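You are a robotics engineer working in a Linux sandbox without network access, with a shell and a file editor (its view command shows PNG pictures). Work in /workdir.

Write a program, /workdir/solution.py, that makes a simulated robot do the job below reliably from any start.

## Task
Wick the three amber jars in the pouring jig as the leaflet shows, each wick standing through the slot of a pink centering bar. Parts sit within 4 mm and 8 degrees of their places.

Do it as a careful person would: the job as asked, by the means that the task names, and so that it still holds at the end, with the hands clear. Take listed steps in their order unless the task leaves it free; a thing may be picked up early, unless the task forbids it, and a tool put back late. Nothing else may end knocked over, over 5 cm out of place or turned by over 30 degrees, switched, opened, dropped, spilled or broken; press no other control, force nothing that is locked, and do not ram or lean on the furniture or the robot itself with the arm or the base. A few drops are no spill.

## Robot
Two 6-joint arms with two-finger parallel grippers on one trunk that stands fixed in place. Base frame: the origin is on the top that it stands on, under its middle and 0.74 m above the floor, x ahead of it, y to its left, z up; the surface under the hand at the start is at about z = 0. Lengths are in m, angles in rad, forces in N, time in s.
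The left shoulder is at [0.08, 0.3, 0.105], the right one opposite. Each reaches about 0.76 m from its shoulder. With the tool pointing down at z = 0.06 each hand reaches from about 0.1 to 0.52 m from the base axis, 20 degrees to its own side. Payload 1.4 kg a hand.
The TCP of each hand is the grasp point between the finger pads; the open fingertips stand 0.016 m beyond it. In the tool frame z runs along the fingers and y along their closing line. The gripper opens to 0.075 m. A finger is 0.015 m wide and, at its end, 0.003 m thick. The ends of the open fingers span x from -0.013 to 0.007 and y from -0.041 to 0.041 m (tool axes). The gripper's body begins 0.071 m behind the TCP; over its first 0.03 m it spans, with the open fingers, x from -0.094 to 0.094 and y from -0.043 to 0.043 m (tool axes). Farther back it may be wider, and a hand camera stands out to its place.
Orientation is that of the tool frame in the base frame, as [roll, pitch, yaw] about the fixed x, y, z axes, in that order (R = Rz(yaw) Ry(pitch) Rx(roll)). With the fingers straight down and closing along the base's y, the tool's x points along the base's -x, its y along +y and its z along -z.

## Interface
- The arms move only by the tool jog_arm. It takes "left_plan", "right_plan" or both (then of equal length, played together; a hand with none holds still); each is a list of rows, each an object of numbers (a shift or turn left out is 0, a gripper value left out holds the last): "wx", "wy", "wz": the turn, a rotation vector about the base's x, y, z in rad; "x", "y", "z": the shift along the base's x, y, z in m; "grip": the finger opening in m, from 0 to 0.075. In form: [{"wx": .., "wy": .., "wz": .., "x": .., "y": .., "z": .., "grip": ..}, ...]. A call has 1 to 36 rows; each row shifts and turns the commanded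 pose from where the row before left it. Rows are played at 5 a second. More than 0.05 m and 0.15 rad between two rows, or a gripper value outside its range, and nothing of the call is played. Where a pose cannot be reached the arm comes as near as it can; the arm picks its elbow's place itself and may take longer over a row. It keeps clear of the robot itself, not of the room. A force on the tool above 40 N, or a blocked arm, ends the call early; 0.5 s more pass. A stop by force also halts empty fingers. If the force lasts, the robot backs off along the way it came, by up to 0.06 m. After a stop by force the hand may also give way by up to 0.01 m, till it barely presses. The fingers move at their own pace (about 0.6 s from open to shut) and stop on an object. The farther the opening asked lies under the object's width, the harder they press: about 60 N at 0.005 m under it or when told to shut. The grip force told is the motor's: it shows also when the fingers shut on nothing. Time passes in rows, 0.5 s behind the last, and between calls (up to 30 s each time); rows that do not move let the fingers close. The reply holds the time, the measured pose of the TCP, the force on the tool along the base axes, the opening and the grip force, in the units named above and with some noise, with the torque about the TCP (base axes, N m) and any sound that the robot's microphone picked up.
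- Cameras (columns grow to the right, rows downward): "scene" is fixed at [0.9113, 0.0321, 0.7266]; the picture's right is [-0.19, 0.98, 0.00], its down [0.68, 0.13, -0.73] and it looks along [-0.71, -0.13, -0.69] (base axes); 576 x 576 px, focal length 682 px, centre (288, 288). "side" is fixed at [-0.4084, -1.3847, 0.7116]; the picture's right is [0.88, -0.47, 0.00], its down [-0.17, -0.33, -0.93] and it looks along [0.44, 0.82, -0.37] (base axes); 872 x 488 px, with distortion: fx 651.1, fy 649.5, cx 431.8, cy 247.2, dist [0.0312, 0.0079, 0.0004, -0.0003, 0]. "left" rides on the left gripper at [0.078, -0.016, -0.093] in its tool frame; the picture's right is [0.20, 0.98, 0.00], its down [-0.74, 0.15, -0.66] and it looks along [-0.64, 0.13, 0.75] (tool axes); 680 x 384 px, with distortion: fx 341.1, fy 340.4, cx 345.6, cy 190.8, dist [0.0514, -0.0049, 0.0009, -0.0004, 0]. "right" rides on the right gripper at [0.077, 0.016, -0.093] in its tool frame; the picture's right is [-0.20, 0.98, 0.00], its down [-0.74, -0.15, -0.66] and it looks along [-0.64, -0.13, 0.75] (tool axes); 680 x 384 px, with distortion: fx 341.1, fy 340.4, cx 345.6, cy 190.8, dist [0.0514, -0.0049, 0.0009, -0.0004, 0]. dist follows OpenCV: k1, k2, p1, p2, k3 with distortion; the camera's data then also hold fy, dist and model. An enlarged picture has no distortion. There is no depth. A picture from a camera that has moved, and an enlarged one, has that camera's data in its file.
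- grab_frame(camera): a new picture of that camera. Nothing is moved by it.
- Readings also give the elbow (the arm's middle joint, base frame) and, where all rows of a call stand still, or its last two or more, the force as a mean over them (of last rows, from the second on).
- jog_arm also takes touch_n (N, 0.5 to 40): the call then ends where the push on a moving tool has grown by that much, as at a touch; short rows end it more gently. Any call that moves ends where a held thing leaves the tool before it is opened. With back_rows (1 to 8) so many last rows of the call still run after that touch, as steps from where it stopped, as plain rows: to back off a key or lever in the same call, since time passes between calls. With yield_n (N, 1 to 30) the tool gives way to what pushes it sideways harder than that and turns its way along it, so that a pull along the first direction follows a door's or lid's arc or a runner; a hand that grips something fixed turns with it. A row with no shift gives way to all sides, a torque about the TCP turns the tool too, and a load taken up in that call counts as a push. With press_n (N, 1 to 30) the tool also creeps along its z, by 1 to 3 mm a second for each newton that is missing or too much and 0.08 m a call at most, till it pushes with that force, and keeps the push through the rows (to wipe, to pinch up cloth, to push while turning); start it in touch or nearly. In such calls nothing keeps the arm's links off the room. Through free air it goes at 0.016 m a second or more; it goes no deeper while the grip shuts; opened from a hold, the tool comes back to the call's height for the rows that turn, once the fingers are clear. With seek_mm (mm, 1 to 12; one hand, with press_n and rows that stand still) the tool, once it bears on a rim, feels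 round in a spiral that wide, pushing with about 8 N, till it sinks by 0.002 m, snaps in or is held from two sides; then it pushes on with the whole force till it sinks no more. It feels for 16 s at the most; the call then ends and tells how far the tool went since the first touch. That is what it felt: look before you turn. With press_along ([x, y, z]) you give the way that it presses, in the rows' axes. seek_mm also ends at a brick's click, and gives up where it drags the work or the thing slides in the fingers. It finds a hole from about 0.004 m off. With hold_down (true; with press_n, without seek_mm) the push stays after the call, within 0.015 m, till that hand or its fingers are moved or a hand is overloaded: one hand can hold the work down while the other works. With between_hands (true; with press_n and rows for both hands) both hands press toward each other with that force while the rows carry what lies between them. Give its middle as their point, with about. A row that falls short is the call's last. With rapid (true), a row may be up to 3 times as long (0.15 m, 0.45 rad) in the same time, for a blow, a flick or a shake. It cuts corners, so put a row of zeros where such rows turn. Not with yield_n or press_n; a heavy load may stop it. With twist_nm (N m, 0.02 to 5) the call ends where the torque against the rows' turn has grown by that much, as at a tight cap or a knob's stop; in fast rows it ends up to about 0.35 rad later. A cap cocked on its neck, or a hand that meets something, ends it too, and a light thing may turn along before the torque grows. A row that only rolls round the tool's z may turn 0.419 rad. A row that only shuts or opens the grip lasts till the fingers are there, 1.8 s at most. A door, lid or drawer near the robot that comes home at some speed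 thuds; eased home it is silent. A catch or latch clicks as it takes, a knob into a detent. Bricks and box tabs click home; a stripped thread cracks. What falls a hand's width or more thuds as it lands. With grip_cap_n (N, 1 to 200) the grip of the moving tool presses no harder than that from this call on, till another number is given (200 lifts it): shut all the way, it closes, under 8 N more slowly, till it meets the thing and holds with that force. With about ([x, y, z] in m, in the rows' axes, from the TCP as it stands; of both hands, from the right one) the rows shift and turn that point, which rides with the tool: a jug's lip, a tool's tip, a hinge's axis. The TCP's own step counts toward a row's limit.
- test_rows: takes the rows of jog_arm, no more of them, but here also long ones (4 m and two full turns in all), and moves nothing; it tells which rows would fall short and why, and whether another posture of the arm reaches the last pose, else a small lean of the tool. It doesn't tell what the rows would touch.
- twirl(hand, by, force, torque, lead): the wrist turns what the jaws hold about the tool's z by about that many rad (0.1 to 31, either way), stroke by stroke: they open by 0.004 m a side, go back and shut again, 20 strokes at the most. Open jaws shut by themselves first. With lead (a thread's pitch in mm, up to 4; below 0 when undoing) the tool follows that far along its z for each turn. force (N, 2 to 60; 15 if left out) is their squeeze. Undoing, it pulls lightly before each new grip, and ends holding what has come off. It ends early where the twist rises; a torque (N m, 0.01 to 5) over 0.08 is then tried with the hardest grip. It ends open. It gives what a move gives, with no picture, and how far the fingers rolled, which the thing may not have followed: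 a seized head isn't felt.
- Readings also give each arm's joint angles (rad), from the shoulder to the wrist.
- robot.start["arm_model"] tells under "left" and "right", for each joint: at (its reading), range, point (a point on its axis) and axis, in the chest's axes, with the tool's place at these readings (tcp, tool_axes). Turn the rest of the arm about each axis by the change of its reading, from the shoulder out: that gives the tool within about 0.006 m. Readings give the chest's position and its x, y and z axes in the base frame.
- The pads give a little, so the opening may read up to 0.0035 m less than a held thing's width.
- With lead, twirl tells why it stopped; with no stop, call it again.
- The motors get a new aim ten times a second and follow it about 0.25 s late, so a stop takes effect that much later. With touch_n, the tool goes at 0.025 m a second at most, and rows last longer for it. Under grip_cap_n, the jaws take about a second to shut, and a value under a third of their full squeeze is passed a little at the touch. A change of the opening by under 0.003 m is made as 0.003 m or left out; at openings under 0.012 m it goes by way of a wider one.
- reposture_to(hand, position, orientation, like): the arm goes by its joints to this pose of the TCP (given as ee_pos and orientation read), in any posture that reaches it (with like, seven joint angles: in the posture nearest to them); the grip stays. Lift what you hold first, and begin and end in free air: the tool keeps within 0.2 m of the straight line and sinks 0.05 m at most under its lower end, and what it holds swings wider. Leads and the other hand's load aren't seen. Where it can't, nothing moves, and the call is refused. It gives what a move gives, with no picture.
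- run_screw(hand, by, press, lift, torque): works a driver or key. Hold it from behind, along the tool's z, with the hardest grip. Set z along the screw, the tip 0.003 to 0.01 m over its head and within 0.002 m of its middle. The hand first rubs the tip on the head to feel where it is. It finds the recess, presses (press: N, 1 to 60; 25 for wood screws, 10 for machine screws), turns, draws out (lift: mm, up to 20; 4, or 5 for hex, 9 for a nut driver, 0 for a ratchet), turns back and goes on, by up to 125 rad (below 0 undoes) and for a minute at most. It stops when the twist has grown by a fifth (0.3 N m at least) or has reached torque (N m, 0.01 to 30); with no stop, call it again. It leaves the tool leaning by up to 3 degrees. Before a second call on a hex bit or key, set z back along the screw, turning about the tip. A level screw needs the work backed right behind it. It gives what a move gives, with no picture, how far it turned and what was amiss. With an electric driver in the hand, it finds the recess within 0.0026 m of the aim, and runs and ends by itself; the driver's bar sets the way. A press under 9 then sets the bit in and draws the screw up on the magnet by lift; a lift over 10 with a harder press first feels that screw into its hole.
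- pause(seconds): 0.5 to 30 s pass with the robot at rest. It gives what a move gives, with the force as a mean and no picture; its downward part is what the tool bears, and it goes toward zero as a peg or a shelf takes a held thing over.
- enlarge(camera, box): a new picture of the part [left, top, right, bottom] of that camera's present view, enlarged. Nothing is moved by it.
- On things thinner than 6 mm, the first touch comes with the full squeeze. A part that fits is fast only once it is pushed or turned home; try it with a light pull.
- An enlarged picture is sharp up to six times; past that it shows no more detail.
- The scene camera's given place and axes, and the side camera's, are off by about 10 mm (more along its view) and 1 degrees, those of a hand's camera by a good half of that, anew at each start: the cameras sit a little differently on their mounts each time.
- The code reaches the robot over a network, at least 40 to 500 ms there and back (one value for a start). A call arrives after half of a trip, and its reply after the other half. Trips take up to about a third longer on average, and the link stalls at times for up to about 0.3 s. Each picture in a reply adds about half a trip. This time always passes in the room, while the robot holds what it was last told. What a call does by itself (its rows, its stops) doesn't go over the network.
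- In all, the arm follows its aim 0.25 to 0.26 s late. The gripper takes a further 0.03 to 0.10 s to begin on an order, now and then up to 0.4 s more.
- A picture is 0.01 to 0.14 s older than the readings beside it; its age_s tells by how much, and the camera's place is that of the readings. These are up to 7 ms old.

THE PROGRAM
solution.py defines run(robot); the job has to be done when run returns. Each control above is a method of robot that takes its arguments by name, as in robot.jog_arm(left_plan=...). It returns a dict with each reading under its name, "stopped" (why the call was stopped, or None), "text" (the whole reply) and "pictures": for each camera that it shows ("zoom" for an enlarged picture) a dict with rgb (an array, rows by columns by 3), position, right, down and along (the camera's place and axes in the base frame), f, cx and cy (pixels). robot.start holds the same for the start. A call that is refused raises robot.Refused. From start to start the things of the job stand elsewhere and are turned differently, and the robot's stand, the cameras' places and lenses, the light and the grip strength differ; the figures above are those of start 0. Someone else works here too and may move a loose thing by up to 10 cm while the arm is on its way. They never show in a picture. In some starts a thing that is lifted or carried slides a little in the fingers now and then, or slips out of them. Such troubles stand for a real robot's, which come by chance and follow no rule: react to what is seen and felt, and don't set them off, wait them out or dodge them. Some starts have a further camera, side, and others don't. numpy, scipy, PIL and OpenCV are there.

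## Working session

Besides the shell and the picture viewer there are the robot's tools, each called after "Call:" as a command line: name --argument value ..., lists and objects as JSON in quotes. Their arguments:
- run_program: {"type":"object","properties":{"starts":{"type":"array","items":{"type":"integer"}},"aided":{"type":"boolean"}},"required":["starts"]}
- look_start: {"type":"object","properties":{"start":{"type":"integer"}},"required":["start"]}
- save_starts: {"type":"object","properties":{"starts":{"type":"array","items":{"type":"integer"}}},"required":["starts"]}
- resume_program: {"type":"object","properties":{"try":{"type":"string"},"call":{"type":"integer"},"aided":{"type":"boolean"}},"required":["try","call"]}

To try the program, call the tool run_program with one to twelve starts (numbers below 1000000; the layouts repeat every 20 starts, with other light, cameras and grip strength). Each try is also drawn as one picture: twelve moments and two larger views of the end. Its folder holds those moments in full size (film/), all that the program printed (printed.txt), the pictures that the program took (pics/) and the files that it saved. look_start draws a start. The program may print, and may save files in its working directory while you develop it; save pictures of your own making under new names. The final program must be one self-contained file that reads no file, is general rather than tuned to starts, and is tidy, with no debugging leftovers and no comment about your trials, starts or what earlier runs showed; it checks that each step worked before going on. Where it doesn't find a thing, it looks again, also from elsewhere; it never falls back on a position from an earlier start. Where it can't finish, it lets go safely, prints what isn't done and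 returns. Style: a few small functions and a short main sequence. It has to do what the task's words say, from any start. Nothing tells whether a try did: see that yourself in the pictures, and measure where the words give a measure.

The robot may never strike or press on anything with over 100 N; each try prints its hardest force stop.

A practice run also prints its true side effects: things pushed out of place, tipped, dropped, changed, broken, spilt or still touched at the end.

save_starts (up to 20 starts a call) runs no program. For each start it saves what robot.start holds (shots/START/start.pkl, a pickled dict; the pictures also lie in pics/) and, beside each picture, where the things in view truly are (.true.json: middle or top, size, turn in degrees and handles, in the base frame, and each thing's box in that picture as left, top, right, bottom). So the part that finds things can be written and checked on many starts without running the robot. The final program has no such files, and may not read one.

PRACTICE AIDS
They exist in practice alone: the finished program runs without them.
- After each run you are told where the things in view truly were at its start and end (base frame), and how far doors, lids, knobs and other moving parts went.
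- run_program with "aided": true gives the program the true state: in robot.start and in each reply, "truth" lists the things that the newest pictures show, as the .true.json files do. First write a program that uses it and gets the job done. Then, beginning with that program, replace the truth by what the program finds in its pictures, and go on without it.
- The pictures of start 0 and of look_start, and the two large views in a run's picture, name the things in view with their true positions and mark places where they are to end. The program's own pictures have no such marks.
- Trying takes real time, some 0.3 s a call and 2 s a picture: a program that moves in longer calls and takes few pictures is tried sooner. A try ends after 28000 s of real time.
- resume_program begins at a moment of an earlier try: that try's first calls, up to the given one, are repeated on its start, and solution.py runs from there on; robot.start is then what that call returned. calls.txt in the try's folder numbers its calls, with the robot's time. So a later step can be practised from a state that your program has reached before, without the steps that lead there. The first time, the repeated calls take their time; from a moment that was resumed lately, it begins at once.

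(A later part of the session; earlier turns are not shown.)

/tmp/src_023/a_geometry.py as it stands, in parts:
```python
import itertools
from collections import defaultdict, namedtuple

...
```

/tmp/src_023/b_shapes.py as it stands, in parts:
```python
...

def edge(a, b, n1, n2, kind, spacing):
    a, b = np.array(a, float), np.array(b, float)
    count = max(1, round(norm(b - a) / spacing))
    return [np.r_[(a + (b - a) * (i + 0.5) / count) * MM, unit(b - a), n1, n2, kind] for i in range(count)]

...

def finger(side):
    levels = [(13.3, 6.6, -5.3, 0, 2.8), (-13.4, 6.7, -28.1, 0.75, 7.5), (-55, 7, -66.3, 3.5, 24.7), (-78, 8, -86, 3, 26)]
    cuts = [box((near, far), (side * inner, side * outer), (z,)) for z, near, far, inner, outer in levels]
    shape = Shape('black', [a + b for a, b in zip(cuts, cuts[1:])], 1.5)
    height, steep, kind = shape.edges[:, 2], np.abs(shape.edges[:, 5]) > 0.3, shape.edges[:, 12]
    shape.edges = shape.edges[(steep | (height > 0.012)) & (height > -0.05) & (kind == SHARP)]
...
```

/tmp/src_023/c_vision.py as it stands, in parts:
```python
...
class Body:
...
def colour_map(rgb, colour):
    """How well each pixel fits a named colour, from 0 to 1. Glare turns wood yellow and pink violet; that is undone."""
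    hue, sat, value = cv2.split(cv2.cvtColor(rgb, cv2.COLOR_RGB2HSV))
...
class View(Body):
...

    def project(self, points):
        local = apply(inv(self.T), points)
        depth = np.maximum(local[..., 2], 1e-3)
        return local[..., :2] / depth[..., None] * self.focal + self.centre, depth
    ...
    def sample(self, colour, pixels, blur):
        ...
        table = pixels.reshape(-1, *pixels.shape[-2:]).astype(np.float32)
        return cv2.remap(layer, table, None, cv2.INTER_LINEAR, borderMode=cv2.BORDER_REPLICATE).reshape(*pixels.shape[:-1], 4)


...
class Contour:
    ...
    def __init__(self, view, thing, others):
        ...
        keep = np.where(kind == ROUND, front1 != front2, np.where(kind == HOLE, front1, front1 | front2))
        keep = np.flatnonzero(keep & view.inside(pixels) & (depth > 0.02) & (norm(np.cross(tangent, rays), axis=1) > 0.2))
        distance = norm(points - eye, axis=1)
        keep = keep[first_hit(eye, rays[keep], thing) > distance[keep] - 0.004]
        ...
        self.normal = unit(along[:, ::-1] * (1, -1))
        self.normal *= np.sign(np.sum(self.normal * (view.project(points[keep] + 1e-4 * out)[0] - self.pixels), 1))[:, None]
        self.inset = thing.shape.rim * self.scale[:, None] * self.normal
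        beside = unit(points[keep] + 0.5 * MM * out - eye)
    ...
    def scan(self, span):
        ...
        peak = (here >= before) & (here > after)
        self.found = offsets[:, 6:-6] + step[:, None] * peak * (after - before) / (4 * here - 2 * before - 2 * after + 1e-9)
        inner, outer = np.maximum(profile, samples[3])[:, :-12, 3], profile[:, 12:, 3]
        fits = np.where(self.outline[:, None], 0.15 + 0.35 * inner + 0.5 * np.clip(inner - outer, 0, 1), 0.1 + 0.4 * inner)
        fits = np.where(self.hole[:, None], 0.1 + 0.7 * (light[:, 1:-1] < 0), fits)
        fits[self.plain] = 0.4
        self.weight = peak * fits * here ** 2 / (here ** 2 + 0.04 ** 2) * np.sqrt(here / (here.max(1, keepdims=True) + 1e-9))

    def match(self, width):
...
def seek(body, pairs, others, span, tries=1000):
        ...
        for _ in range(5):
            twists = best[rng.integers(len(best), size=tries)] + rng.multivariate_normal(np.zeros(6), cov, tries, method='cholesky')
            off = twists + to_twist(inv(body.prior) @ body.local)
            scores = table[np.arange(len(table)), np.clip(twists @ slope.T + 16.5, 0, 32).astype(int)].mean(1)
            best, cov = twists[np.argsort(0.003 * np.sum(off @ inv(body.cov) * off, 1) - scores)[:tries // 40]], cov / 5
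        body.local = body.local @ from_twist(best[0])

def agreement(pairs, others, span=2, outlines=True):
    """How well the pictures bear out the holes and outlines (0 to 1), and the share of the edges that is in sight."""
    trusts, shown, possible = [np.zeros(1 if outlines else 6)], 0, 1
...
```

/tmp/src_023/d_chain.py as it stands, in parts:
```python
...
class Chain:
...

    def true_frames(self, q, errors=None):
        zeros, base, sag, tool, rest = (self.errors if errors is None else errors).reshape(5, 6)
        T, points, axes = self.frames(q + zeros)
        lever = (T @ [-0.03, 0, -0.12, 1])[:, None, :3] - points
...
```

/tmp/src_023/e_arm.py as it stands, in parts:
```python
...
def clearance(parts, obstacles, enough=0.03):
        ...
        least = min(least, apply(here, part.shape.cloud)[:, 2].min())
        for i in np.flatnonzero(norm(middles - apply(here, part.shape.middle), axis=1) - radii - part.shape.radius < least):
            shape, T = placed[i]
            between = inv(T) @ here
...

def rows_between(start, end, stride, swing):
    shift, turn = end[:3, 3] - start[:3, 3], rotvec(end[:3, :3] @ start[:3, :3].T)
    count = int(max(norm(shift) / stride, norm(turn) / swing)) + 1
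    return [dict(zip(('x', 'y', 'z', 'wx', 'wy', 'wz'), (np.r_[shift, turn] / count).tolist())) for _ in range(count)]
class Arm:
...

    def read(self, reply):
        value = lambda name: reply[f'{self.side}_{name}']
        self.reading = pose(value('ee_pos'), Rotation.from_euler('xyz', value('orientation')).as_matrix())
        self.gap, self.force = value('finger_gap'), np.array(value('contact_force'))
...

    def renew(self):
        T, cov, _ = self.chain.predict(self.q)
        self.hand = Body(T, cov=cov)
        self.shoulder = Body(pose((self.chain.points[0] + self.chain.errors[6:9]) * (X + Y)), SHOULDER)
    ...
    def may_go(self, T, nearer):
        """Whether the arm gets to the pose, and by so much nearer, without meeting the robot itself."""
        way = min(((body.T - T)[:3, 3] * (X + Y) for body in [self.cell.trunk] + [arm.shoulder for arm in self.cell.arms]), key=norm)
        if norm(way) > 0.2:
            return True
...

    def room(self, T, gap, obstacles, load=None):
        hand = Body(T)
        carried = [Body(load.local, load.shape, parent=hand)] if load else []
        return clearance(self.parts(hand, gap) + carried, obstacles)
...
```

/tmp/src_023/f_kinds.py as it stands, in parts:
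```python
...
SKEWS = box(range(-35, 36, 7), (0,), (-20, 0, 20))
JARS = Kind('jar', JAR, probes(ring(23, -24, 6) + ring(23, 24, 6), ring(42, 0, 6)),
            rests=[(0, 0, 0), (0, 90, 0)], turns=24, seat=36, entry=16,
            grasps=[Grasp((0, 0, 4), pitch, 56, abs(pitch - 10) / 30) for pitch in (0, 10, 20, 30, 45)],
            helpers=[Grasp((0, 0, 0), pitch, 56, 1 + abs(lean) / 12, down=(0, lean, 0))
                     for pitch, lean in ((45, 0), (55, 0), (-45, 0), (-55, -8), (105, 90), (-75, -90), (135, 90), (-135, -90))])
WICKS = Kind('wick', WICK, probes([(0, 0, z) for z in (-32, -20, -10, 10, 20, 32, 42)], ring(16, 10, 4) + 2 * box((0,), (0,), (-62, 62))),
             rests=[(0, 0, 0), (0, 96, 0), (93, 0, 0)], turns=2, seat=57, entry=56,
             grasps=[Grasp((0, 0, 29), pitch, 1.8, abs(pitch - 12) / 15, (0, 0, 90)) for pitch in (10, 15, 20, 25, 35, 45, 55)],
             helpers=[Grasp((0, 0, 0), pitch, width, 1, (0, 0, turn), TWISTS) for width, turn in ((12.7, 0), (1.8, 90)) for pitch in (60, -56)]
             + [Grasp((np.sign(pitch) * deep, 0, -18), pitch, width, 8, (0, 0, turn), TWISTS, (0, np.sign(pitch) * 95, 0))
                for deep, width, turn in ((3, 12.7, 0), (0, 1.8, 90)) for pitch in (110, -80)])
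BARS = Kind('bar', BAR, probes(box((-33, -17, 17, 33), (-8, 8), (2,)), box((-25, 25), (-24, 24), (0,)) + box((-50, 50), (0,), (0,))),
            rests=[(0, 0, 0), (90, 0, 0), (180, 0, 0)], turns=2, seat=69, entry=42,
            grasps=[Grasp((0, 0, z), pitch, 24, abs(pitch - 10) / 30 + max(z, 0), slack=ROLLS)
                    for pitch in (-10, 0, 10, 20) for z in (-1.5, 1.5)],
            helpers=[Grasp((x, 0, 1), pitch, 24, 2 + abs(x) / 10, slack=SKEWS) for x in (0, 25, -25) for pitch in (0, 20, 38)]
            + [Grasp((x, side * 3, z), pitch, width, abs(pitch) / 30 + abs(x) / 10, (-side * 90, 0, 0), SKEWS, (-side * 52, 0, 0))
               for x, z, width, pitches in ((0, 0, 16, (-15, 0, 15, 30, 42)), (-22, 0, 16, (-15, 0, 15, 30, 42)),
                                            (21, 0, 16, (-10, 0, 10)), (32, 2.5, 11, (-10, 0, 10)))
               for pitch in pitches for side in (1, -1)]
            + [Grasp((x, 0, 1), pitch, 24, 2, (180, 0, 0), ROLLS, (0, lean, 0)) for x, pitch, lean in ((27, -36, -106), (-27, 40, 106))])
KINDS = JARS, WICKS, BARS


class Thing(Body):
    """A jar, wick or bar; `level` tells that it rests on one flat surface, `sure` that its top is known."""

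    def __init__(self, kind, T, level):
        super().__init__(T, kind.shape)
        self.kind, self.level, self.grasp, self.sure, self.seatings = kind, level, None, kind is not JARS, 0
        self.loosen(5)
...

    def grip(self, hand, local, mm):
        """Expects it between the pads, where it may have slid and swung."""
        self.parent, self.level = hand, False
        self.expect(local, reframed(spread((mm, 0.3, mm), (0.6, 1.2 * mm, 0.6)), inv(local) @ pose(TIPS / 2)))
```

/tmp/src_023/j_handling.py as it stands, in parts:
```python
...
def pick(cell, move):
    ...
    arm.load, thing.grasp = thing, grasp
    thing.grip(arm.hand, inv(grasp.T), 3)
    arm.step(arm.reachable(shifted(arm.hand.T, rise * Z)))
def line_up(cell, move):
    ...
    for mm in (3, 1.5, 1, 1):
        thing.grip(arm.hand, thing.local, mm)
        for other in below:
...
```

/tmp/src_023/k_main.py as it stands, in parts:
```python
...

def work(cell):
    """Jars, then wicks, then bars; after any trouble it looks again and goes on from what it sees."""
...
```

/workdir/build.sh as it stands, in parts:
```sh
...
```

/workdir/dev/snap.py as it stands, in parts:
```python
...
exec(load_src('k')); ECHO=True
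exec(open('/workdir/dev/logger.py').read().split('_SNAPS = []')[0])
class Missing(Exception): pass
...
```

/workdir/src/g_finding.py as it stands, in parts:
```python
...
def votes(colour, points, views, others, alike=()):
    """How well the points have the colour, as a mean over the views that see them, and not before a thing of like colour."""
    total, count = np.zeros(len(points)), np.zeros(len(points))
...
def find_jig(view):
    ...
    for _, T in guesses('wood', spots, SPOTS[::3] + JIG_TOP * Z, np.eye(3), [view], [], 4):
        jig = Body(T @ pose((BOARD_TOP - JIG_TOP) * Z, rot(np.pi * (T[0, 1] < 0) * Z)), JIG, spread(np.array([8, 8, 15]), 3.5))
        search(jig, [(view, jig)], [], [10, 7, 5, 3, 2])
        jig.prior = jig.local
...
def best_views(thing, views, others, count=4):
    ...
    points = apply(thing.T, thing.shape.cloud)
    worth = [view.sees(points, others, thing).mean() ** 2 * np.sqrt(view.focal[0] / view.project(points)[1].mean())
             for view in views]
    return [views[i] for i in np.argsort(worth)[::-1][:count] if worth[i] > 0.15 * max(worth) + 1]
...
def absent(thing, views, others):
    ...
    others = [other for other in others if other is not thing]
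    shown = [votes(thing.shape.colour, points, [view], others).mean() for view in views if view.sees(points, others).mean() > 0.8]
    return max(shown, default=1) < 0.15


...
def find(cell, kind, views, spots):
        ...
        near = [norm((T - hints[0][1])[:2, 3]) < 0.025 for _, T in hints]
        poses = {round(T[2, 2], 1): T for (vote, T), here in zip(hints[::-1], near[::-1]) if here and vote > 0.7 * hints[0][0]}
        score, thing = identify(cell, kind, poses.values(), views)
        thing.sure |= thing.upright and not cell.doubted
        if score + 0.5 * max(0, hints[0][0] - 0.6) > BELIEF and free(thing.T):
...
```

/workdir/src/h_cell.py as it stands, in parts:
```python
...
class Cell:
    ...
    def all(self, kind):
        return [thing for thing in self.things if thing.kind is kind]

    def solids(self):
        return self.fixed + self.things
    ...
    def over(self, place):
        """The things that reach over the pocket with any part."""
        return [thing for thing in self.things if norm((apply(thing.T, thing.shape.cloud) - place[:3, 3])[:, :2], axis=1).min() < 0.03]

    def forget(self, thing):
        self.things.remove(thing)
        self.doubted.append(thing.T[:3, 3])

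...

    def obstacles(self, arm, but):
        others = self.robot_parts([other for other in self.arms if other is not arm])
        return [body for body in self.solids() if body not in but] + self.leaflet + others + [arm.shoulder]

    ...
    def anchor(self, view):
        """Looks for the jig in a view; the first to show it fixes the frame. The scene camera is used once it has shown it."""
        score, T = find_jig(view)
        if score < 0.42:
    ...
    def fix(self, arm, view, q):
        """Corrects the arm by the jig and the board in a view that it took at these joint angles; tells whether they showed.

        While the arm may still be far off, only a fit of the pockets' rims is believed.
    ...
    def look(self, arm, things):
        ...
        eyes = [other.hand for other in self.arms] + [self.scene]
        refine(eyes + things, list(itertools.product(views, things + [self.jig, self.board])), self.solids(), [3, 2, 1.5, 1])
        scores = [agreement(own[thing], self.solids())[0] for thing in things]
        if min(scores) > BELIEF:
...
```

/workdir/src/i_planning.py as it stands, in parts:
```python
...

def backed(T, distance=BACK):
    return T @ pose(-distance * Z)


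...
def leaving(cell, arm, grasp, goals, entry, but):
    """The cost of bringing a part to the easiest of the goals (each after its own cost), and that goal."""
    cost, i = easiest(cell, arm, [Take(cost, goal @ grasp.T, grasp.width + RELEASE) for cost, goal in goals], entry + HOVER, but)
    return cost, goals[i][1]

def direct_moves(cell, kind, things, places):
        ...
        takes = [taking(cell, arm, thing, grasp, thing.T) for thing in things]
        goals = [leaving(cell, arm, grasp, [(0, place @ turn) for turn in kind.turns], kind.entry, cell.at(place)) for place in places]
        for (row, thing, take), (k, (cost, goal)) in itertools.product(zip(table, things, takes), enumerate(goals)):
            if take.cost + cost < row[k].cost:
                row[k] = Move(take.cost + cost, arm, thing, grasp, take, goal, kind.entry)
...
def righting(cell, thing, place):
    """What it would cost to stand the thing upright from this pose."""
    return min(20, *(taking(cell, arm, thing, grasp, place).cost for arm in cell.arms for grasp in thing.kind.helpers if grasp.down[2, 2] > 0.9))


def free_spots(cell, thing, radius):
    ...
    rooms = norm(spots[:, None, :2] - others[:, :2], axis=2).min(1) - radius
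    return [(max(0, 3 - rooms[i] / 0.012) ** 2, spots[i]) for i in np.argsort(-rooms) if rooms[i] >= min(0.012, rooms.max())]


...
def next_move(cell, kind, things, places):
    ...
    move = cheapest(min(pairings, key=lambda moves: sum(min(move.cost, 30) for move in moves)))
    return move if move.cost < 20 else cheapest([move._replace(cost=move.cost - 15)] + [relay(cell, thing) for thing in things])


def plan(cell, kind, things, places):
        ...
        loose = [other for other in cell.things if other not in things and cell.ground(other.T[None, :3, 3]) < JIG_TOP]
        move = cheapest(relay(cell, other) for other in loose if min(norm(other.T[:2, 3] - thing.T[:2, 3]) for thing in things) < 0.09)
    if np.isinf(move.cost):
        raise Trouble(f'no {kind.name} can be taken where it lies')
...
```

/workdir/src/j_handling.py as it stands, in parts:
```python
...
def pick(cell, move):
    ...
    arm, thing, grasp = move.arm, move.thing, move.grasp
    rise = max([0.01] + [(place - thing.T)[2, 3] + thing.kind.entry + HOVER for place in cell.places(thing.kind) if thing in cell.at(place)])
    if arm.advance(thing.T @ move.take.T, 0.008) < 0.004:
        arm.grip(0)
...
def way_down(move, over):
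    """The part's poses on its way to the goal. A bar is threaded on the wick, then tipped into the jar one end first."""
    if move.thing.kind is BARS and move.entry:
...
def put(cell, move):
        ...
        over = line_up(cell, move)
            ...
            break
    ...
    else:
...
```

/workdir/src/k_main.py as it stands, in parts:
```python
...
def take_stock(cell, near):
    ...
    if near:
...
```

```bash
cd /workdir; awk 'length>120 {print FILENAME":"FNR": "length}' src/*.py | tr '\n' ' '; cat > /tmp/e2.py <<'EOF'
import sys; sys.path.insert(0,'/workdir/dev')
from sub import *
sub('src/f_kinds.py','''    def grip(self, hand, local, mm):
        """Expects it between the pads, where it may have slid and swung."""
        self.parent, self.level = hand, False
        self.expect(local, reframed(spread((mm, 0.3, mm), (0.6, 1.2 * mm, 0.6)), inv(local) @ pose(TIPS / 2)))
''','''    def grip(self, arm, local, mm):
        """Expects it between the pads, where it may have slid and swung, or be canted if they stand too wide."""
        cant = 2.5 * mm if arm.gap > self.grasp.width - 0.15 * MM else 0.6
        self.parent, self.level = arm.hand, False
        self.expect(local, reframed(spread((mm, 0.3, mm), (cant, 1.2 * mm, 0.6)), inv(local) @ pose(TIPS / 2)))
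''')
sub('src/j_handling.py','thing.grip(arm.hand, inv(grasp.T), 3)','thing.grip(arm, inv(grasp.T), 3)')
sub('src/j_handling.py','thing.grip(arm.hand, thing.local, mm)','thing.grip(arm, thing.local, mm)')
between('src/k_main.py','def work(cell):',None,'''def proceed(cell, failures):
    """Makes the next move of the job, from what is seen now: jars first, then wicks, then bars."""
    unload(cell)
    if len(cell.things) < 9 and (failures or cell.surveys < 3):
        take_stock(cell, near=bool(cell.doubted) and failures < 3)
    kind = next_kind(cell)
    if kind:
        move = plan(cell, kind, *pending(cell, kind))
        approach(cell, move)
        pick(cell, move)
        put(cell, move)
    if not next_kind(cell):
        inspect(cell)


def withdraw(cell):
    """Leaves the hands empty and clear of the work."""
    unload(cell)
    for arm in cell.arms:
        cell.park(arm)


def attempt(step, cell, *arguments):
    """Runs a step and tells whether it went through; the pose that it failed at is shunned from then on."""
    try:
        step(cell, *arguments)
        return True
    except (Trouble, cell.robot.Refused) as trouble:
        print('Trouble:', trouble)
        cell.shunned.append(cell.aim)
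        return False


def work(cell):
    """Goes on till the job is done or too many moves in a row have failed."""
    failures = 0
    for _ in range(50):
        failures = 0 if attempt(proceed, cell, failures) else failures + 1
        if failures > 7 or not failures and not next_kind(cell):
            break
    any(attempt(withdraw, cell) for _ in range(3))


def report(cell):
    for kind in KINDS:
        left = len(pending(cell, kind)[1]) if cell.jig else 3
        print(f'Not done: {left} of the 3 {kind.name}s not in place.' if left else f'All {kind.name}s are in place.')


def run(robot):
    cell = Cell(robot)
    if attempt(Cell.start, cell):
        work(cell)
    report(cell)
''')
EOF
python3 /tmp/e2.py; grep -n "\.grip(" dev/*.py | grep -v "arm.grip" | head; cat > dev/t34.py <<'EOF'
from snap import *
import snap
for run,n in (('023_start99',526),('022_start92',545),('022_start85',None),('022_start86',None),('018_start79',None)):
    R=load(run)
    for s in R.snaps:
        if s['what']!='look': continue
        held=[(t,s['arms'][t['held'][0]]['gap']) for t in s['things'] if t['held'] and t['kind']==2]
        if not held or held[0][1]<0.02385 or np.abs(held[0][0]['local']-inv((BARS.grasps+BARS.helpers)[held[0][0]['grasp']].T)).max()>1e-6: continue
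        c,arm,things=rebuild(R,s)
        for mm in (3,1.5,1):
            arm.load.grip(arm,arm.load.local,mm); c.look(arm,things)
EOF
cd dev; python3 t34.py | cut -c1-150
```

```text
src/b_shapes.py:79: 122 src/c_vision.py:94: 126 src/c_vision.py:124: 122 src/c_vision.py:135: 124 src/c_vision.py:156: 124 src/c_vision.py:158: 123 src/c_vision.py:161: 125 src/c_vision.py:252: 132 src/e_arm.py:25: 124 src/e_arm.py:112: 133 src/f_kinds.py:62: 128 src/f_kinds.py:63: 138 src/f_kinds.py:65: 128 src/f_kinds.py:66: 143 src/f_kinds.py:67: 122 src/f_kinds.py:69: 133 src/f_kinds.py:73: 126 src/f_kinds.py:74: 130 src/f_kinds.py:78: 137 src/g_finding.py:9: 125 src/g_finding.py:47: 127 src/g_finding.py:77: 130 src/g_finding.py:129: 127 src/h_cell.py:49: 135 src/h_cell.py:104: 127 src/h_cell.py:127: 125 src/h_cell.py:234: 125 src/i_planning.py:41: 129 src/i_planning.py:50: 135 src/i_planning.py:59: 145 src/i_planning.py:67: 125 src/i_planning.py:109: 128 src/i_planning.py:119: 135 src/j_handling.py:44: 141 src/j_handling.py:78: 121 src/j_handling.py:99: 135 src/k_main.py:28: 127 dev/exp6.py:21:        thing.grip(arm.hand, thing.local, 3); cell.look(arm, [thing])
dev/t24.py:3:arm.read(R.log[-1][2]); arm.load=th; th.grasp=BARS.grasps[4]; th.grip(arm.hand,inv(th.grasp.T),3)
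#526   look hand [0.4 -0.1 0.2|-0.0 -0.1 -0.0] | bar 0.58 err(-0.0 0.6 -1.3 y0 t15/13 z137) held[-1.4 2.8 1.4|14.7 -2.9 -0.0] | jar 0.67 err(0.1 0.6 0
#526   look hand [0.0 -0.0 -0.2|-0.0 0.0 0.0] | bar 0.61 err(-0.4 0.4 0.2 y-0 t13/13 z137) held[-1.0 2.7 -0.1|12.9 0.3 -0.2] | jar 0.68 err(0.1 0.6 -0
#526   look hand [0.0 -0.0 -0.1|-0.0 0.0 0.0] | bar 0.61 err(-0.4 0.3 0.3 y-0 t13/13 z137) held[-0.9 2.7 -0.2|12.8 0.4 -0.2] | jar 0.68 err(0.1 0.6 0.
```

```bash
cd /workdir; cp -r src /tmp/src_pre_tidy; cat > /tmp/e3.py <<'EOF'
import sys; sys.path.insert(0,'/workdir/dev')
from sub import *
f='src/a_geometry.py'
sub(f,'import itertools\n','''"""Wicks three jars: jars into the jig's pockets, a wick into each jar, a centering bar over each wick.

The jig, as the cameras show it, fixes the frame, and each arm's errors are learnt from pictures of it.
Things are found by their colour and measured by fitting their edges: before a grip, in the hand, and in place.
A step that does not work out raises Trouble; the job then goes on from what a new look shows.
"""
import itertools
''')
f='src/b_shapes.py'
sub(f,'''def edge(a, b, n1, n2, kind, spacing):
''','''def edge(a, b, n1, n2, kind, spacing):
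    """The rows of a straight edge from a to b."""
''')
sub(f,'''def finger(side):
    levels = [(13.3, 6.6, -5.3, 0, 2.8), (-13.4, 6.7, -28.1, 0.75, 7.5), (-55, 7, -66.3, 3.5, 24.7), (-78, 8, -86, 3, 26)]
''','''def finger(side):
    """A finger in the tool's frame, from cuts through it: z, its span along x, its span along y."""
    levels = [(13.3, 6.6, -5.3, 0, 2.8), (-13.4, 6.7, -28.1, 0.75, 7.5),
              (-55, 7, -66.3, 3.5, 24.7), (-78, 8, -86, 3, 26)]
''')
f='src/c_vision.py'
sub(f,'''    """How well each pixel fits a named colour, from 0 to 1. Glare turns wood yellow and pink violet; that is undone."""''',
 '''    """How well each pixel fits a named colour, from 0 to 1, with the hue of glaring pixels set right."""''')
sub(f,'''        return cv2.remap(layer, table, None, cv2.INTER_LINEAR, borderMode=cv2.BORDER_REPLICATE).reshape(*pixels.shape[:-1], 4)
''','''        values = cv2.remap(layer, table, None, cv2.INTER_LINEAR, borderMode=cv2.BORDER_REPLICATE)
        return values.reshape(*pixels.shape[:-1], 4)
''')
sub(f,'''    def project(self, points):
''','''    def project(self, points):
        """The points' pixels and depths."""
''')
sub(f,'''        keep = np.flatnonzero(keep & view.inside(pixels) & (depth > 0.02) & (norm(np.cross(tangent, rays), axis=1) > 0.2))
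''','''        crosswise = norm(np.cross(tangent, rays), axis=1) > 0.2
        keep = np.flatnonzero(keep & view.inside(pixels) & (depth > 0.02) & crosswise)
''')
sub(f,'''        self.normal *= np.sign(np.sum(self.normal * (view.project(points[keep] + 1e-4 * out)[0] - self.pixels), 1))[:, None]
''','''        outward = view.project(points[keep] + 1e-4 * out)[0] - self.pixels
        self.normal *= np.sign(np.sum(self.normal * outward, 1))[:, None]
''')
sub(f,'''        self.found = offsets[:, 6:-6] + step[:, None] * peak * (after - before) / (4 * here - 2 * before - 2 * after + 1e-9)
''','''        between = (after - before) / (4 * here - 2 * before - 2 * after + 1e-9)
        self.found = offsets[:, 6:-6] + step[:, None] * peak * between
''')
sub(f,'''        fits = np.where(self.outline[:, None], 0.15 + 0.35 * inner + 0.5 * np.clip(inner - outer, 0, 1), 0.1 + 0.4 * inner)
''','''        parting = np.clip(inner - outer, 0, 1)
        fits = np.where(self.outline[:, None], 0.15 + 0.35 * inner + 0.5 * parting, 0.1 + 0.4 * inner)
''')
sub(f,'''        self.weight = peak * fits * here ** 2 / (here ** 2 + 0.04 ** 2) * np.sqrt(here / (here.max(1, keepdims=True) + 1e-9))
''','''        rank = np.sqrt(here / (here.max(1, keepdims=True) + 1e-9))
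        self.weight = peak * fits * here ** 2 / (here ** 2 + 0.04 ** 2) * rank
''')
sub(f,'''            twists = best[rng.integers(len(best), size=tries)] + rng.multivariate_normal(np.zeros(6), cov, tries, method='cholesky')
''','''            twists = best[rng.integers(len(best), size=tries)]
            twists += rng.multivariate_normal(np.zeros(6), cov, tries, method='cholesky')
''')
sub(f,'''            best, cov = twists[np.argsort(0.003 * np.sum(off @ inv(body.cov) * off, 1) - scores)[:tries // 40]], cov / 5
''','''            scores -= 0.003 * np.sum(off @ inv(body.cov) * off, 1)
            best, cov = twists[np.argsort(-scores)[:tries // 40]], cov / 5
''')
sub(f,'''    """How well the pictures bear out the holes and outlines (0 to 1), and the share of the edges that is in sight."""''',
'''    """How well the pictures bear out the holes and outlines (0 to 1), and the share of the edges in sight."""''')
f='src/d_chain.py'
sub(f,'''    def true_frames(self, q, errors=None):
''','''    def true_frames(self, q, errors=None):
        """The same with the errors applied."""
''')
f='src/e_arm.py'
sub(f,'''        for i in np.flatnonzero(norm(middles - apply(here, part.shape.middle), axis=1) - radii - part.shape.radius < least):
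''','''        apart = norm(middles - apply(here, part.shape.middle), axis=1) - radii - part.shape.radius
        for i in np.flatnonzero(apart < least):
''')
sub(f,'''def rows_between(start, end, stride, swing):
''','''def rows_between(start, end, stride, swing):
    """Equal rows for jog_arm, none longer than the stride and the swing."""
''')
sub(f,'''    def read(self, reply):
''','''    def read(self, reply):
        """Takes over a reply's readings."""
''')
sub(f,'''    def renew(self):
''','''    def renew(self):
        """Works out where hand and shoulder truly are."""
''')
sub(f,'''        way = min(((body.T - T)[:3, 3] * (X + Y) for body in [self.cell.trunk] + [arm.shoulder for arm in self.cell.arms]), key=norm)
''','''        posts = [self.cell.trunk] + [arm.shoulder for arm in self.cell.arms]
        way = min(((post.T - T)[:3, 3] * (X + Y) for post in posts), key=norm)
''')
sub(f,'''    def room(self, T, gap, obstacles, load=None):
''','''    def room(self, T, gap, obstacles, load=None):
        """The clearance that the hand and its load would have at this pose."""
''')
f='src/f_kinds.py'
between(f,"JARS = Kind('jar'","KINDS = JARS",'''JARS = Kind(
    'jar', JAR, probes(ring(23, -24, 6) + ring(23, 24, 6), ring(42, 0, 6)),
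    rests=[(0, 0, 0), (0, 90, 0)], turns=24, seat=36, entry=16,
    grasps=[Grasp((0, 0, 4), pitch, 56, abs(pitch - 10) / 30) for pitch in (0, 10, 20, 30, 45)],
    helpers=[Grasp((0, 0, 0), pitch, 56, 1 + abs(lean) / 12, down=(0, lean, 0)) for pitch, lean in
             ((45, 0), (55, 0), (-45, 0), (-55, -8), (105, 90), (-75, -90), (135, 90), (-135, -90))])
WICKS = Kind(
    'wick', WICK, probes(box((0,), (0,), (-32, -20, -10, 10, 20, 32, 42)),
                         ring(16, 10, 4) + 2 * box((0,), (0,), (-62, 62))),
    rests=[(0, 0, 0), (0, 96, 0), (93, 0, 0)], turns=2, seat=57, entry=56,
    grasps=[Grasp((0, 0, 29), pitch, 1.8, abs(pitch - 12) / 15, (0, 0, 90)) for pitch in (10, 15, 20, 25, 35, 45, 55)],
    helpers=[Grasp((0, 0, 0), pitch, width, 1, (0, 0, turn), TWISTS)
             for width, turn in ((12.7, 0), (1.8, 90)) for pitch in (60, -56)]
    + [Grasp((np.sign(pitch) * deep, 0, -18), pitch, width, 8, (0, 0, turn), TWISTS, (0, np.sign(pitch) * 95, 0))
       for deep, width, turn in ((3, 12.7, 0), (0, 1.8, 90)) for pitch in (110, -80)])
BARS = Kind(
    'bar', BAR, probes(box((-33, -17, 17, 33), (-8, 8), (2,)),
                       box((-25, 25), (-24, 24), (0,)) + box((-50, 50), (0,), (0,))),
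    rests=[(0, 0, 0), (90, 0, 0), (180, 0, 0)], turns=2, seat=69, entry=42,
    grasps=[Grasp((0, 0, z), pitch, 24, abs(pitch - 10) / 30 + max(z, 0), slack=ROLLS)
            for pitch in (-10, 0, 10, 20) for z in (-1.5, 1.5)],
    helpers=[Grasp((x, 0, 1), pitch, 24, 2 + abs(x) / 10, slack=SKEWS) for x in (0, 25, -25) for pitch in (0, 20, 38)]
    + [Grasp((x, side * 3, z), pitch, width, abs(pitch) / 30 + abs(x) / 10,
             (-side * 90, 0, 0), SKEWS, (-side * 52, 0, 0))
       for x, z, width, pitches in ((0, 0, 16, (-15, 0, 15, 30, 42)), (-22, 0, 16, (-15, 0, 15, 30, 42)),
                                    (21, 0, 16, (-10, 0, 10)), (32, 2.5, 11, (-10, 0, 10)))
       for pitch in pitches for side in (1, -1)]
    + [Grasp((x, 0, 1), pitch, 24, 2, (180, 0, 0), ROLLS, (0, lean, 0))
       for x, pitch, lean in ((27, -36, -106), (-27, 40, 106))])
''')
f='src/g_finding.py'
sub(f,'''    """How well the points have the colour, as a mean over the views that see them, and not before a thing of like colour."""''',
'''    """How well the points have the colour, as a mean over the views that see them before nothing of like colour."""''')
sub(f,'''    worth = [view.sees(points, others, thing).mean() ** 2 * np.sqrt(view.focal[0] / view.project(points)[1].mean())
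             for view in views]''','''    worth = [view.sees(points, others, thing).mean() ** 2 * np.sqrt(view.focal[0] / view.project(points)[1].mean())
             for view in views]''')
sub(f,'''        jig = Body(T @ pose((BOARD_TOP - JIG_TOP) * Z, rot(np.pi * (T[0, 1] < 0) * Z)), JIG, spread(np.array([8, 8, 15]), 3.5))
''','''        foot = pose((BOARD_TOP - JIG_TOP) * Z, rot(np.pi * (T[0, 1] < 0) * Z))
        jig = Body(T @ foot, JIG, spread(np.array([8, 8, 15]), 3.5))
''')
sub(f,'''    shown = [votes(thing.shape.colour, points, [view], others).mean() for view in views if view.sees(points, others).mean() > 0.8]
    return max(shown, default=1) < 0.15
''','''    views = [view for view in views if view.sees(points, others).mean() > 0.8]
    return max((votes(thing.shape.colour, points, [view], others).mean() for view in views), default=1) < 0.15
''')
sub(f,'''        poses = {round(T[2, 2], 1): T for (vote, T), here in zip(hints[::-1], near[::-1]) if here and vote > 0.7 * hints[0][0]}
''','''        poses = {round(T[2, 2], 1): T for (vote, T), here in zip(hints[::-1], near[::-1])
                 if here and vote > 0.7 * hints[0][0]}
''')
f='src/h_cell.py'
sub(f,'''        return [thing for thing in self.things if norm((apply(thing.T, thing.shape.cloud) - place[:3, 3])[:, :2], axis=1).min() < 0.03]
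''','''        return [thing for thing in self.things
                if norm((apply(thing.T, thing.shape.cloud) - place[:3, 3])[:, :2], axis=1).min() < 0.03]
''')
sub(f,'''        """Looks for the jig in a view; the first to show it fixes the frame. The scene camera is used once it has shown it."""
''','''        """Looks for the jig in a view. The first to show it fixes the frame; the scene camera is set right by it."""
''')
sub(f,'''        """Corrects the arm by the jig and the board in a view that it took at these joint angles; tells whether they showed.
''','''        """Corrects the arm by the jig and the board in a view taken at these joint angles; tells whether they showed.
''')
sub(f,'''        refine(eyes + things, list(itertools.product(views, things + [self.jig, self.board])), self.solids(), [3, 2, 1.5, 1])
''','''        pairs = list(itertools.product(views, things + [self.jig, self.board]))
        refine(eyes + things, pairs, self.solids(), [3, 2, 1.5, 1])
''')
sub(f,'''    def forget(self, thing):
''','''    def forget(self, thing):
        """Gives up a thing that is no longer where it was thought to be."""
''')
sub(f,'''    def obstacles(self, arm, but):
''','''    def obstacles(self, arm, but):
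        """All that the arm's hand must keep clear of, but for the things named."""
''')
f='src/i_planning.py'
sub(f,'''    cost, i = easiest(cell, arm, [Take(cost, goal @ grasp.T, grasp.width + RELEASE) for cost, goal in goals], entry + HOVER, but)
''','''    takes = [Take(cost, goal @ grasp.T, grasp.width + RELEASE) for cost, goal in goals]
    cost, i = easiest(cell, arm, takes, entry + HOVER, but)
''')
sub(f,'''        goals = [leaving(cell, arm, grasp, [(0, place @ turn) for turn in kind.turns], kind.entry, cell.at(place)) for place in places]
''','''        goals = [leaving(cell, arm, grasp, [(0, place @ turn) for turn in kind.turns], kind.entry, cell.at(place))
                 for place in places]
''')
sub(f,'''    return min(20, *(taking(cell, arm, thing, grasp, place).cost for arm in cell.arms for grasp in thing.kind.helpers if grasp.down[2, 2] > 0.9))
''','''    grasps = [grasp for grasp in thing.kind.helpers if grasp.down[2, 2] > 0.9]
    return min(20, *(taking(cell, arm, thing, grasp, place).cost for arm in cell.arms for grasp in grasps))
''')
sub(f,'''    return [(max(0, 3 - rooms[i] / 0.012) ** 2, spots[i]) for i in np.argsort(-rooms) if rooms[i] >= min(0.012, rooms.max())]
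''','''    roomy = [i for i in np.argsort(-rooms) if rooms[i] >= min(0.012, rooms.max())]
    return [(max(0, 3 - rooms[i] / 0.012) ** 2, spots[i]) for i in roomy]
''')
sub(f,'''    return move if move.cost < 20 else cheapest([move._replace(cost=move.cost - 15)] + [relay(cell, thing) for thing in things])
''','''    if move.cost < 20:
        return move
    return cheapest([move._replace(cost=move.cost - 15)] + [relay(cell, thing) for thing in things])
''')
sub(f,'''        move = cheapest(relay(cell, other) for other in loose if min(norm(other.T[:2, 3] - thing.T[:2, 3]) for thing in things) < 0.09)
''','''        near = [other for other in loose if min(norm((other.T - thing.T)[:2, 3]) for thing in things) < 0.09]
        move = cheapest(relay(cell, other) for other in near)
''')
sub(f,'''def backed(T, distance=BACK):
''','''def backed(T, distance=BACK):
    """The tool's pose drawn back along the fingers."""
''')
f='src/j_handling.py'
sub(f,'''    rise = max([0.01] + [(place - thing.T)[2, 3] + thing.kind.entry + HOVER for place in cell.places(thing.kind) if thing in cell.at(place)])
''','''    holders = [place for place in cell.places(thing.kind) if thing in cell.at(place)]
    rise = max([0.01] + [(place - thing.T)[2, 3] + thing.kind.entry + HOVER for place in holders])
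''')
sub(f,'''    """The part's poses on its way to the goal. A bar is threaded on the wick, then tipped into the jar one end first."""''',
'''    """The part's poses down to the goal. A bar is threaded on the wick, then tipped into the jar one end first."""''')
sub(f,'''        if all(arm.advance(T @ inv(thing.local), 0.004) < 0.006 for T in way_down(move, over)) and (thing.T - move.goal)[2, 3] < slack:
            break
''','''        unhindered = all(arm.advance(T @ inv(thing.local), 0.004) < 0.006 for T in way_down(move, over))
        if unhindered and (thing.T - move.goal)[2, 3] < slack:
            break
''')
f='src/k_main.py'
sub(f,'''        views += cell.overview() + cell.zooms(cell.doubted[-1] * (X + Y) + np.array(ring(0.11, 0.01, 8) + ring(0.09, 0.09, 8)))
''','''        around = cell.doubted[-1] * (X + Y) + np.array(ring(0.11, 0.01, 8) + ring(0.09, 0.09, 8))
        views += cell.overview() + cell.zooms(around)
''')
EOF
python3 /tmp/e3.py; awk 'length>120 {print FILENAME":"FNR": "length}' src/*.py; cat > /tmp/cmp.py <<'EOF'
import glob,numpy as np
def load(d):
    g={}; exec(''.join(open(f).read() for f in sorted(glob.glob(d+'/*.py'))),g); return g
a,b=load('/tmp/src_pre_tidy'),load('/workdir/src')
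for k in ('JARS','WICKS','BARS'):
    x,y=a[k],b[k]; assert np.array_equal(x.probes,y.probes) and len(x.grasps+x.helpers)==len(y.grasps+y.helpers)
    for g,h in zip(x.grasps+x.helpers,y.grasps+y.helpers):
        assert np.array_equal(g.T,h.T) and np.array_equal(g.down,h.down) and all(p.cost==q.cost and p.gap==q.gap and np.array_equal(p.T,q.T) for p,q in zip(g.takes,h.takes))
print('kinds same')
EOF
python3 /tmp/cmp.py; cd dev; export OMP_NUM_THREADS=1; python3 looks.py 023_start99; cat t26.py | head -50
```

```text
kinds same
bar        n14 xy mean 0.45 p95 0.86  z mean 0.14 p95 0.23  score mean 0.78 p5 0.69  bad 0
bar-held   n10 xy mean 0.61 p95 1.29  z mean 0.58 p95 1.95  score mean 0.57 p5 0.38  bad 1
fix        n36 ok 29
jar        n28 xy mean 0.46 p95 0.95  z mean 0.20 p95 0.86  score mean 0.67 p5 0.54  bad 0
jar-held   n6 xy mean 0.37 p95 0.61  z mean 0.80 p95 1.25  score mean 0.53 p5 0.44  bad 0
wick       n22 xy mean 0.52 p95 0.99  z mean 0.14 p95 0.39  score mean 0.78 p5 0.64  bad 0
wick-held  n6 xy mean 0.40 p95 0.59  z mean 0.40 p95 0.60  score mean 0.72 p5 0.65  bad 0
26 s unfixed 99:48 99:97 99:140 99:189 99:243 99:301 99:362
"""Whole jobs with a perfect robot and no pictures, things being moved at random: t26.py FIRST LAST"""
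from t16 import *
LOG=[]
def jog(arm,rows):
    T=arm.reading
    for r in rows:
        if 'grip' in r: arm.gap=max(r['grip'],CUR[0].grasp.width) if r['grip']==0 else r['grip']; continue
        T=pose(T[:3,3]+[r.get(k,0) for k in 'xyz'],rot([r.get(k,0) for k in('wx','wy','wz')])@T[:3,:3])
    if ENDQ: arm.q=ENDQ.pop(); ENDQ.clear()
    arm.reading=arm.chain.frames(arm.q[None])[0][0]; arm.hand=Body(arm.chain.true_frames(arm.q[None])[0][0])
    if arm.load: arm.load.parent=arm.hand
ENDQ=[]; CUR=[None]
orows=Arm.rows
def rows(arm,path,*a): ENDQ[:]=[path[-1]]; return [{}]
Arm.rows=rows; Arm.jog=jog
Arm.may_go=lambda arm,T,n: norm(apply(T,-.12*Z)[:2]-arm.chain.points[0,:2])>0.122+n
Cell.refresh=lambda c,a:None; Cell.overview=lambda c:[]; Cell.look=lambda c,a,t:[.8]*len(t)
absent=lambda *a:False
def take_stock(c,near):
    for t in c.every:
        if t not in c.things: t.level=True; t.loosen(1); c.things.append(t)
is_open=lambda *a:True
oplan=plan
def plan(c,kind,things,places):
    m=oplan(c,kind,things,places); rng=c.rng
    if rng.random()<0.5 and c.moves<5 and m.thing.upright:
        th=m.thing
        for _ in range(60):
            p=th.T[:3,3]+rot(rng.uniform(0,7)*Z)@X*rng.uniform(.03,.1); R=rot(rng.uniform(-.3,.3)*Z)@kind.settled(th.T[:3,:3]); T=kind.resting(R,p,c.ground); h=c.ground(apply(T,th.shape.cloud))
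            if np.ptp(h)==0 and h[0]<JIG_TOP and p[0]>.12 and p[0]<.54 and clearance([Body(shifted(T,.02*Z),th.shape)],[o for o in c.things if o is not th]+[c.trunk]+[a.shoulder for a in c.arms],.02)>.008 and apply(inv(c.jig.T),apply(T,th.shape.cloud))[:,1].max()<.245 and clearance([Body(shifted(T,.005*Z),th.shape)],[c.jig])>.004:
                th.local=T; th.level=True; c.moves+=1; LOG.append('mv%s(%d,%d)'%(kind.name[0],p[0]*1000,p[1]*1000)); m=oplan(c,kind,things,places); break
    CUR[0]=m; LOG.append('%s%s%s'%(m.arm.side[0].upper(),m.thing.kind.name[0],'' if m.entry else '*')+('%.0f'%m.cost if m.cost>8 else '')); return m
omw=Cell.make_way
def mw(c,arm,poses):
    omw(c,arm,poses); o,=set(c.arms)-{arm}
    if norm((o.hand.T-c.station(o))[:3,3])>.02: LOG.append('aside')
Cell.make_way=mw
real=print
def print(*a,**k):
    t='['+' '.join(map(str,a[1:]))+']'
    if t not in LOG[-1:]: LOG.append(t)
import t16
for k in 'absent take_stock is_open plan print'.split(): setattr(t16,k,globals()[k])
if __name__=='__main__':
  for n in range(int(sys.argv[1]),int(sys.argv[2])+1):
    c=make(n%20); c.rng=np.random.default_rng(n); c.moves=0 if n>=20 else 9; c.surveys=1; c.every=list(c.things); LOG.clear(); t0=time.time()
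    for a in c.arms: a.reading=a.chain.frames(a.q[None])[0][0]
    work(c); real(n,'%.0fs'%(time.time()-t0),'FAIL' if next_kind(c) else 'ok',*LOG,flush=True)
```

```bash
cd /workdir; cat > dev/chaos.py <<'EOF'

# ---- dev only: lets go of a load on its way, now and then, to try the recovery
_CH = dict(rng=None, count=defaultdict(int))
@_wrap(Arm, 'jog')
def _(old, arm, rows):
    if _CH['rng'] is None:
        rng = _CH['rng'] = np.random.default_rng(int(arm.cell.robot.start['right_ee_pos'][2] * 1e4 + arm.cell.robot.start['left_ee_pos'][0] * 1e4))
        _CH['when'] = dict(jar=rng.integers(0, 12), wick=rng.integers(0, 3), bar=rng.integers(0, 6))
    rng, load = _CH['rng'], arm.load
    if load and len(rows) > 10:
        _CH['count'][load.kind.name] += 1
        if _CH['count'][load.kind.name] - 1 == _CH['when'][load.kind.name]:
            k = int(rng.integers(3, 10))
            rows = [dict(r) for r in rows[:k + 2]]
            rows[k]['grip'] = min(OPEN, arm.gap + 0.012)
            dbg(_n(arm.cell), 'CHAOS drop', load.kind.name, k)
            arm.cell.robot.jog_arm(**{arm.side + '_plan': rows + [{'x': 0.0}] * 3})
            return old(arm, [{'grip': 0.0}, {'x': 0.0}])
    return old(arm, rows)
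EOF
./build.sh dev/logger.py dev/chaos.py dev/recorder.py
```

```text
1768 solution.py
```

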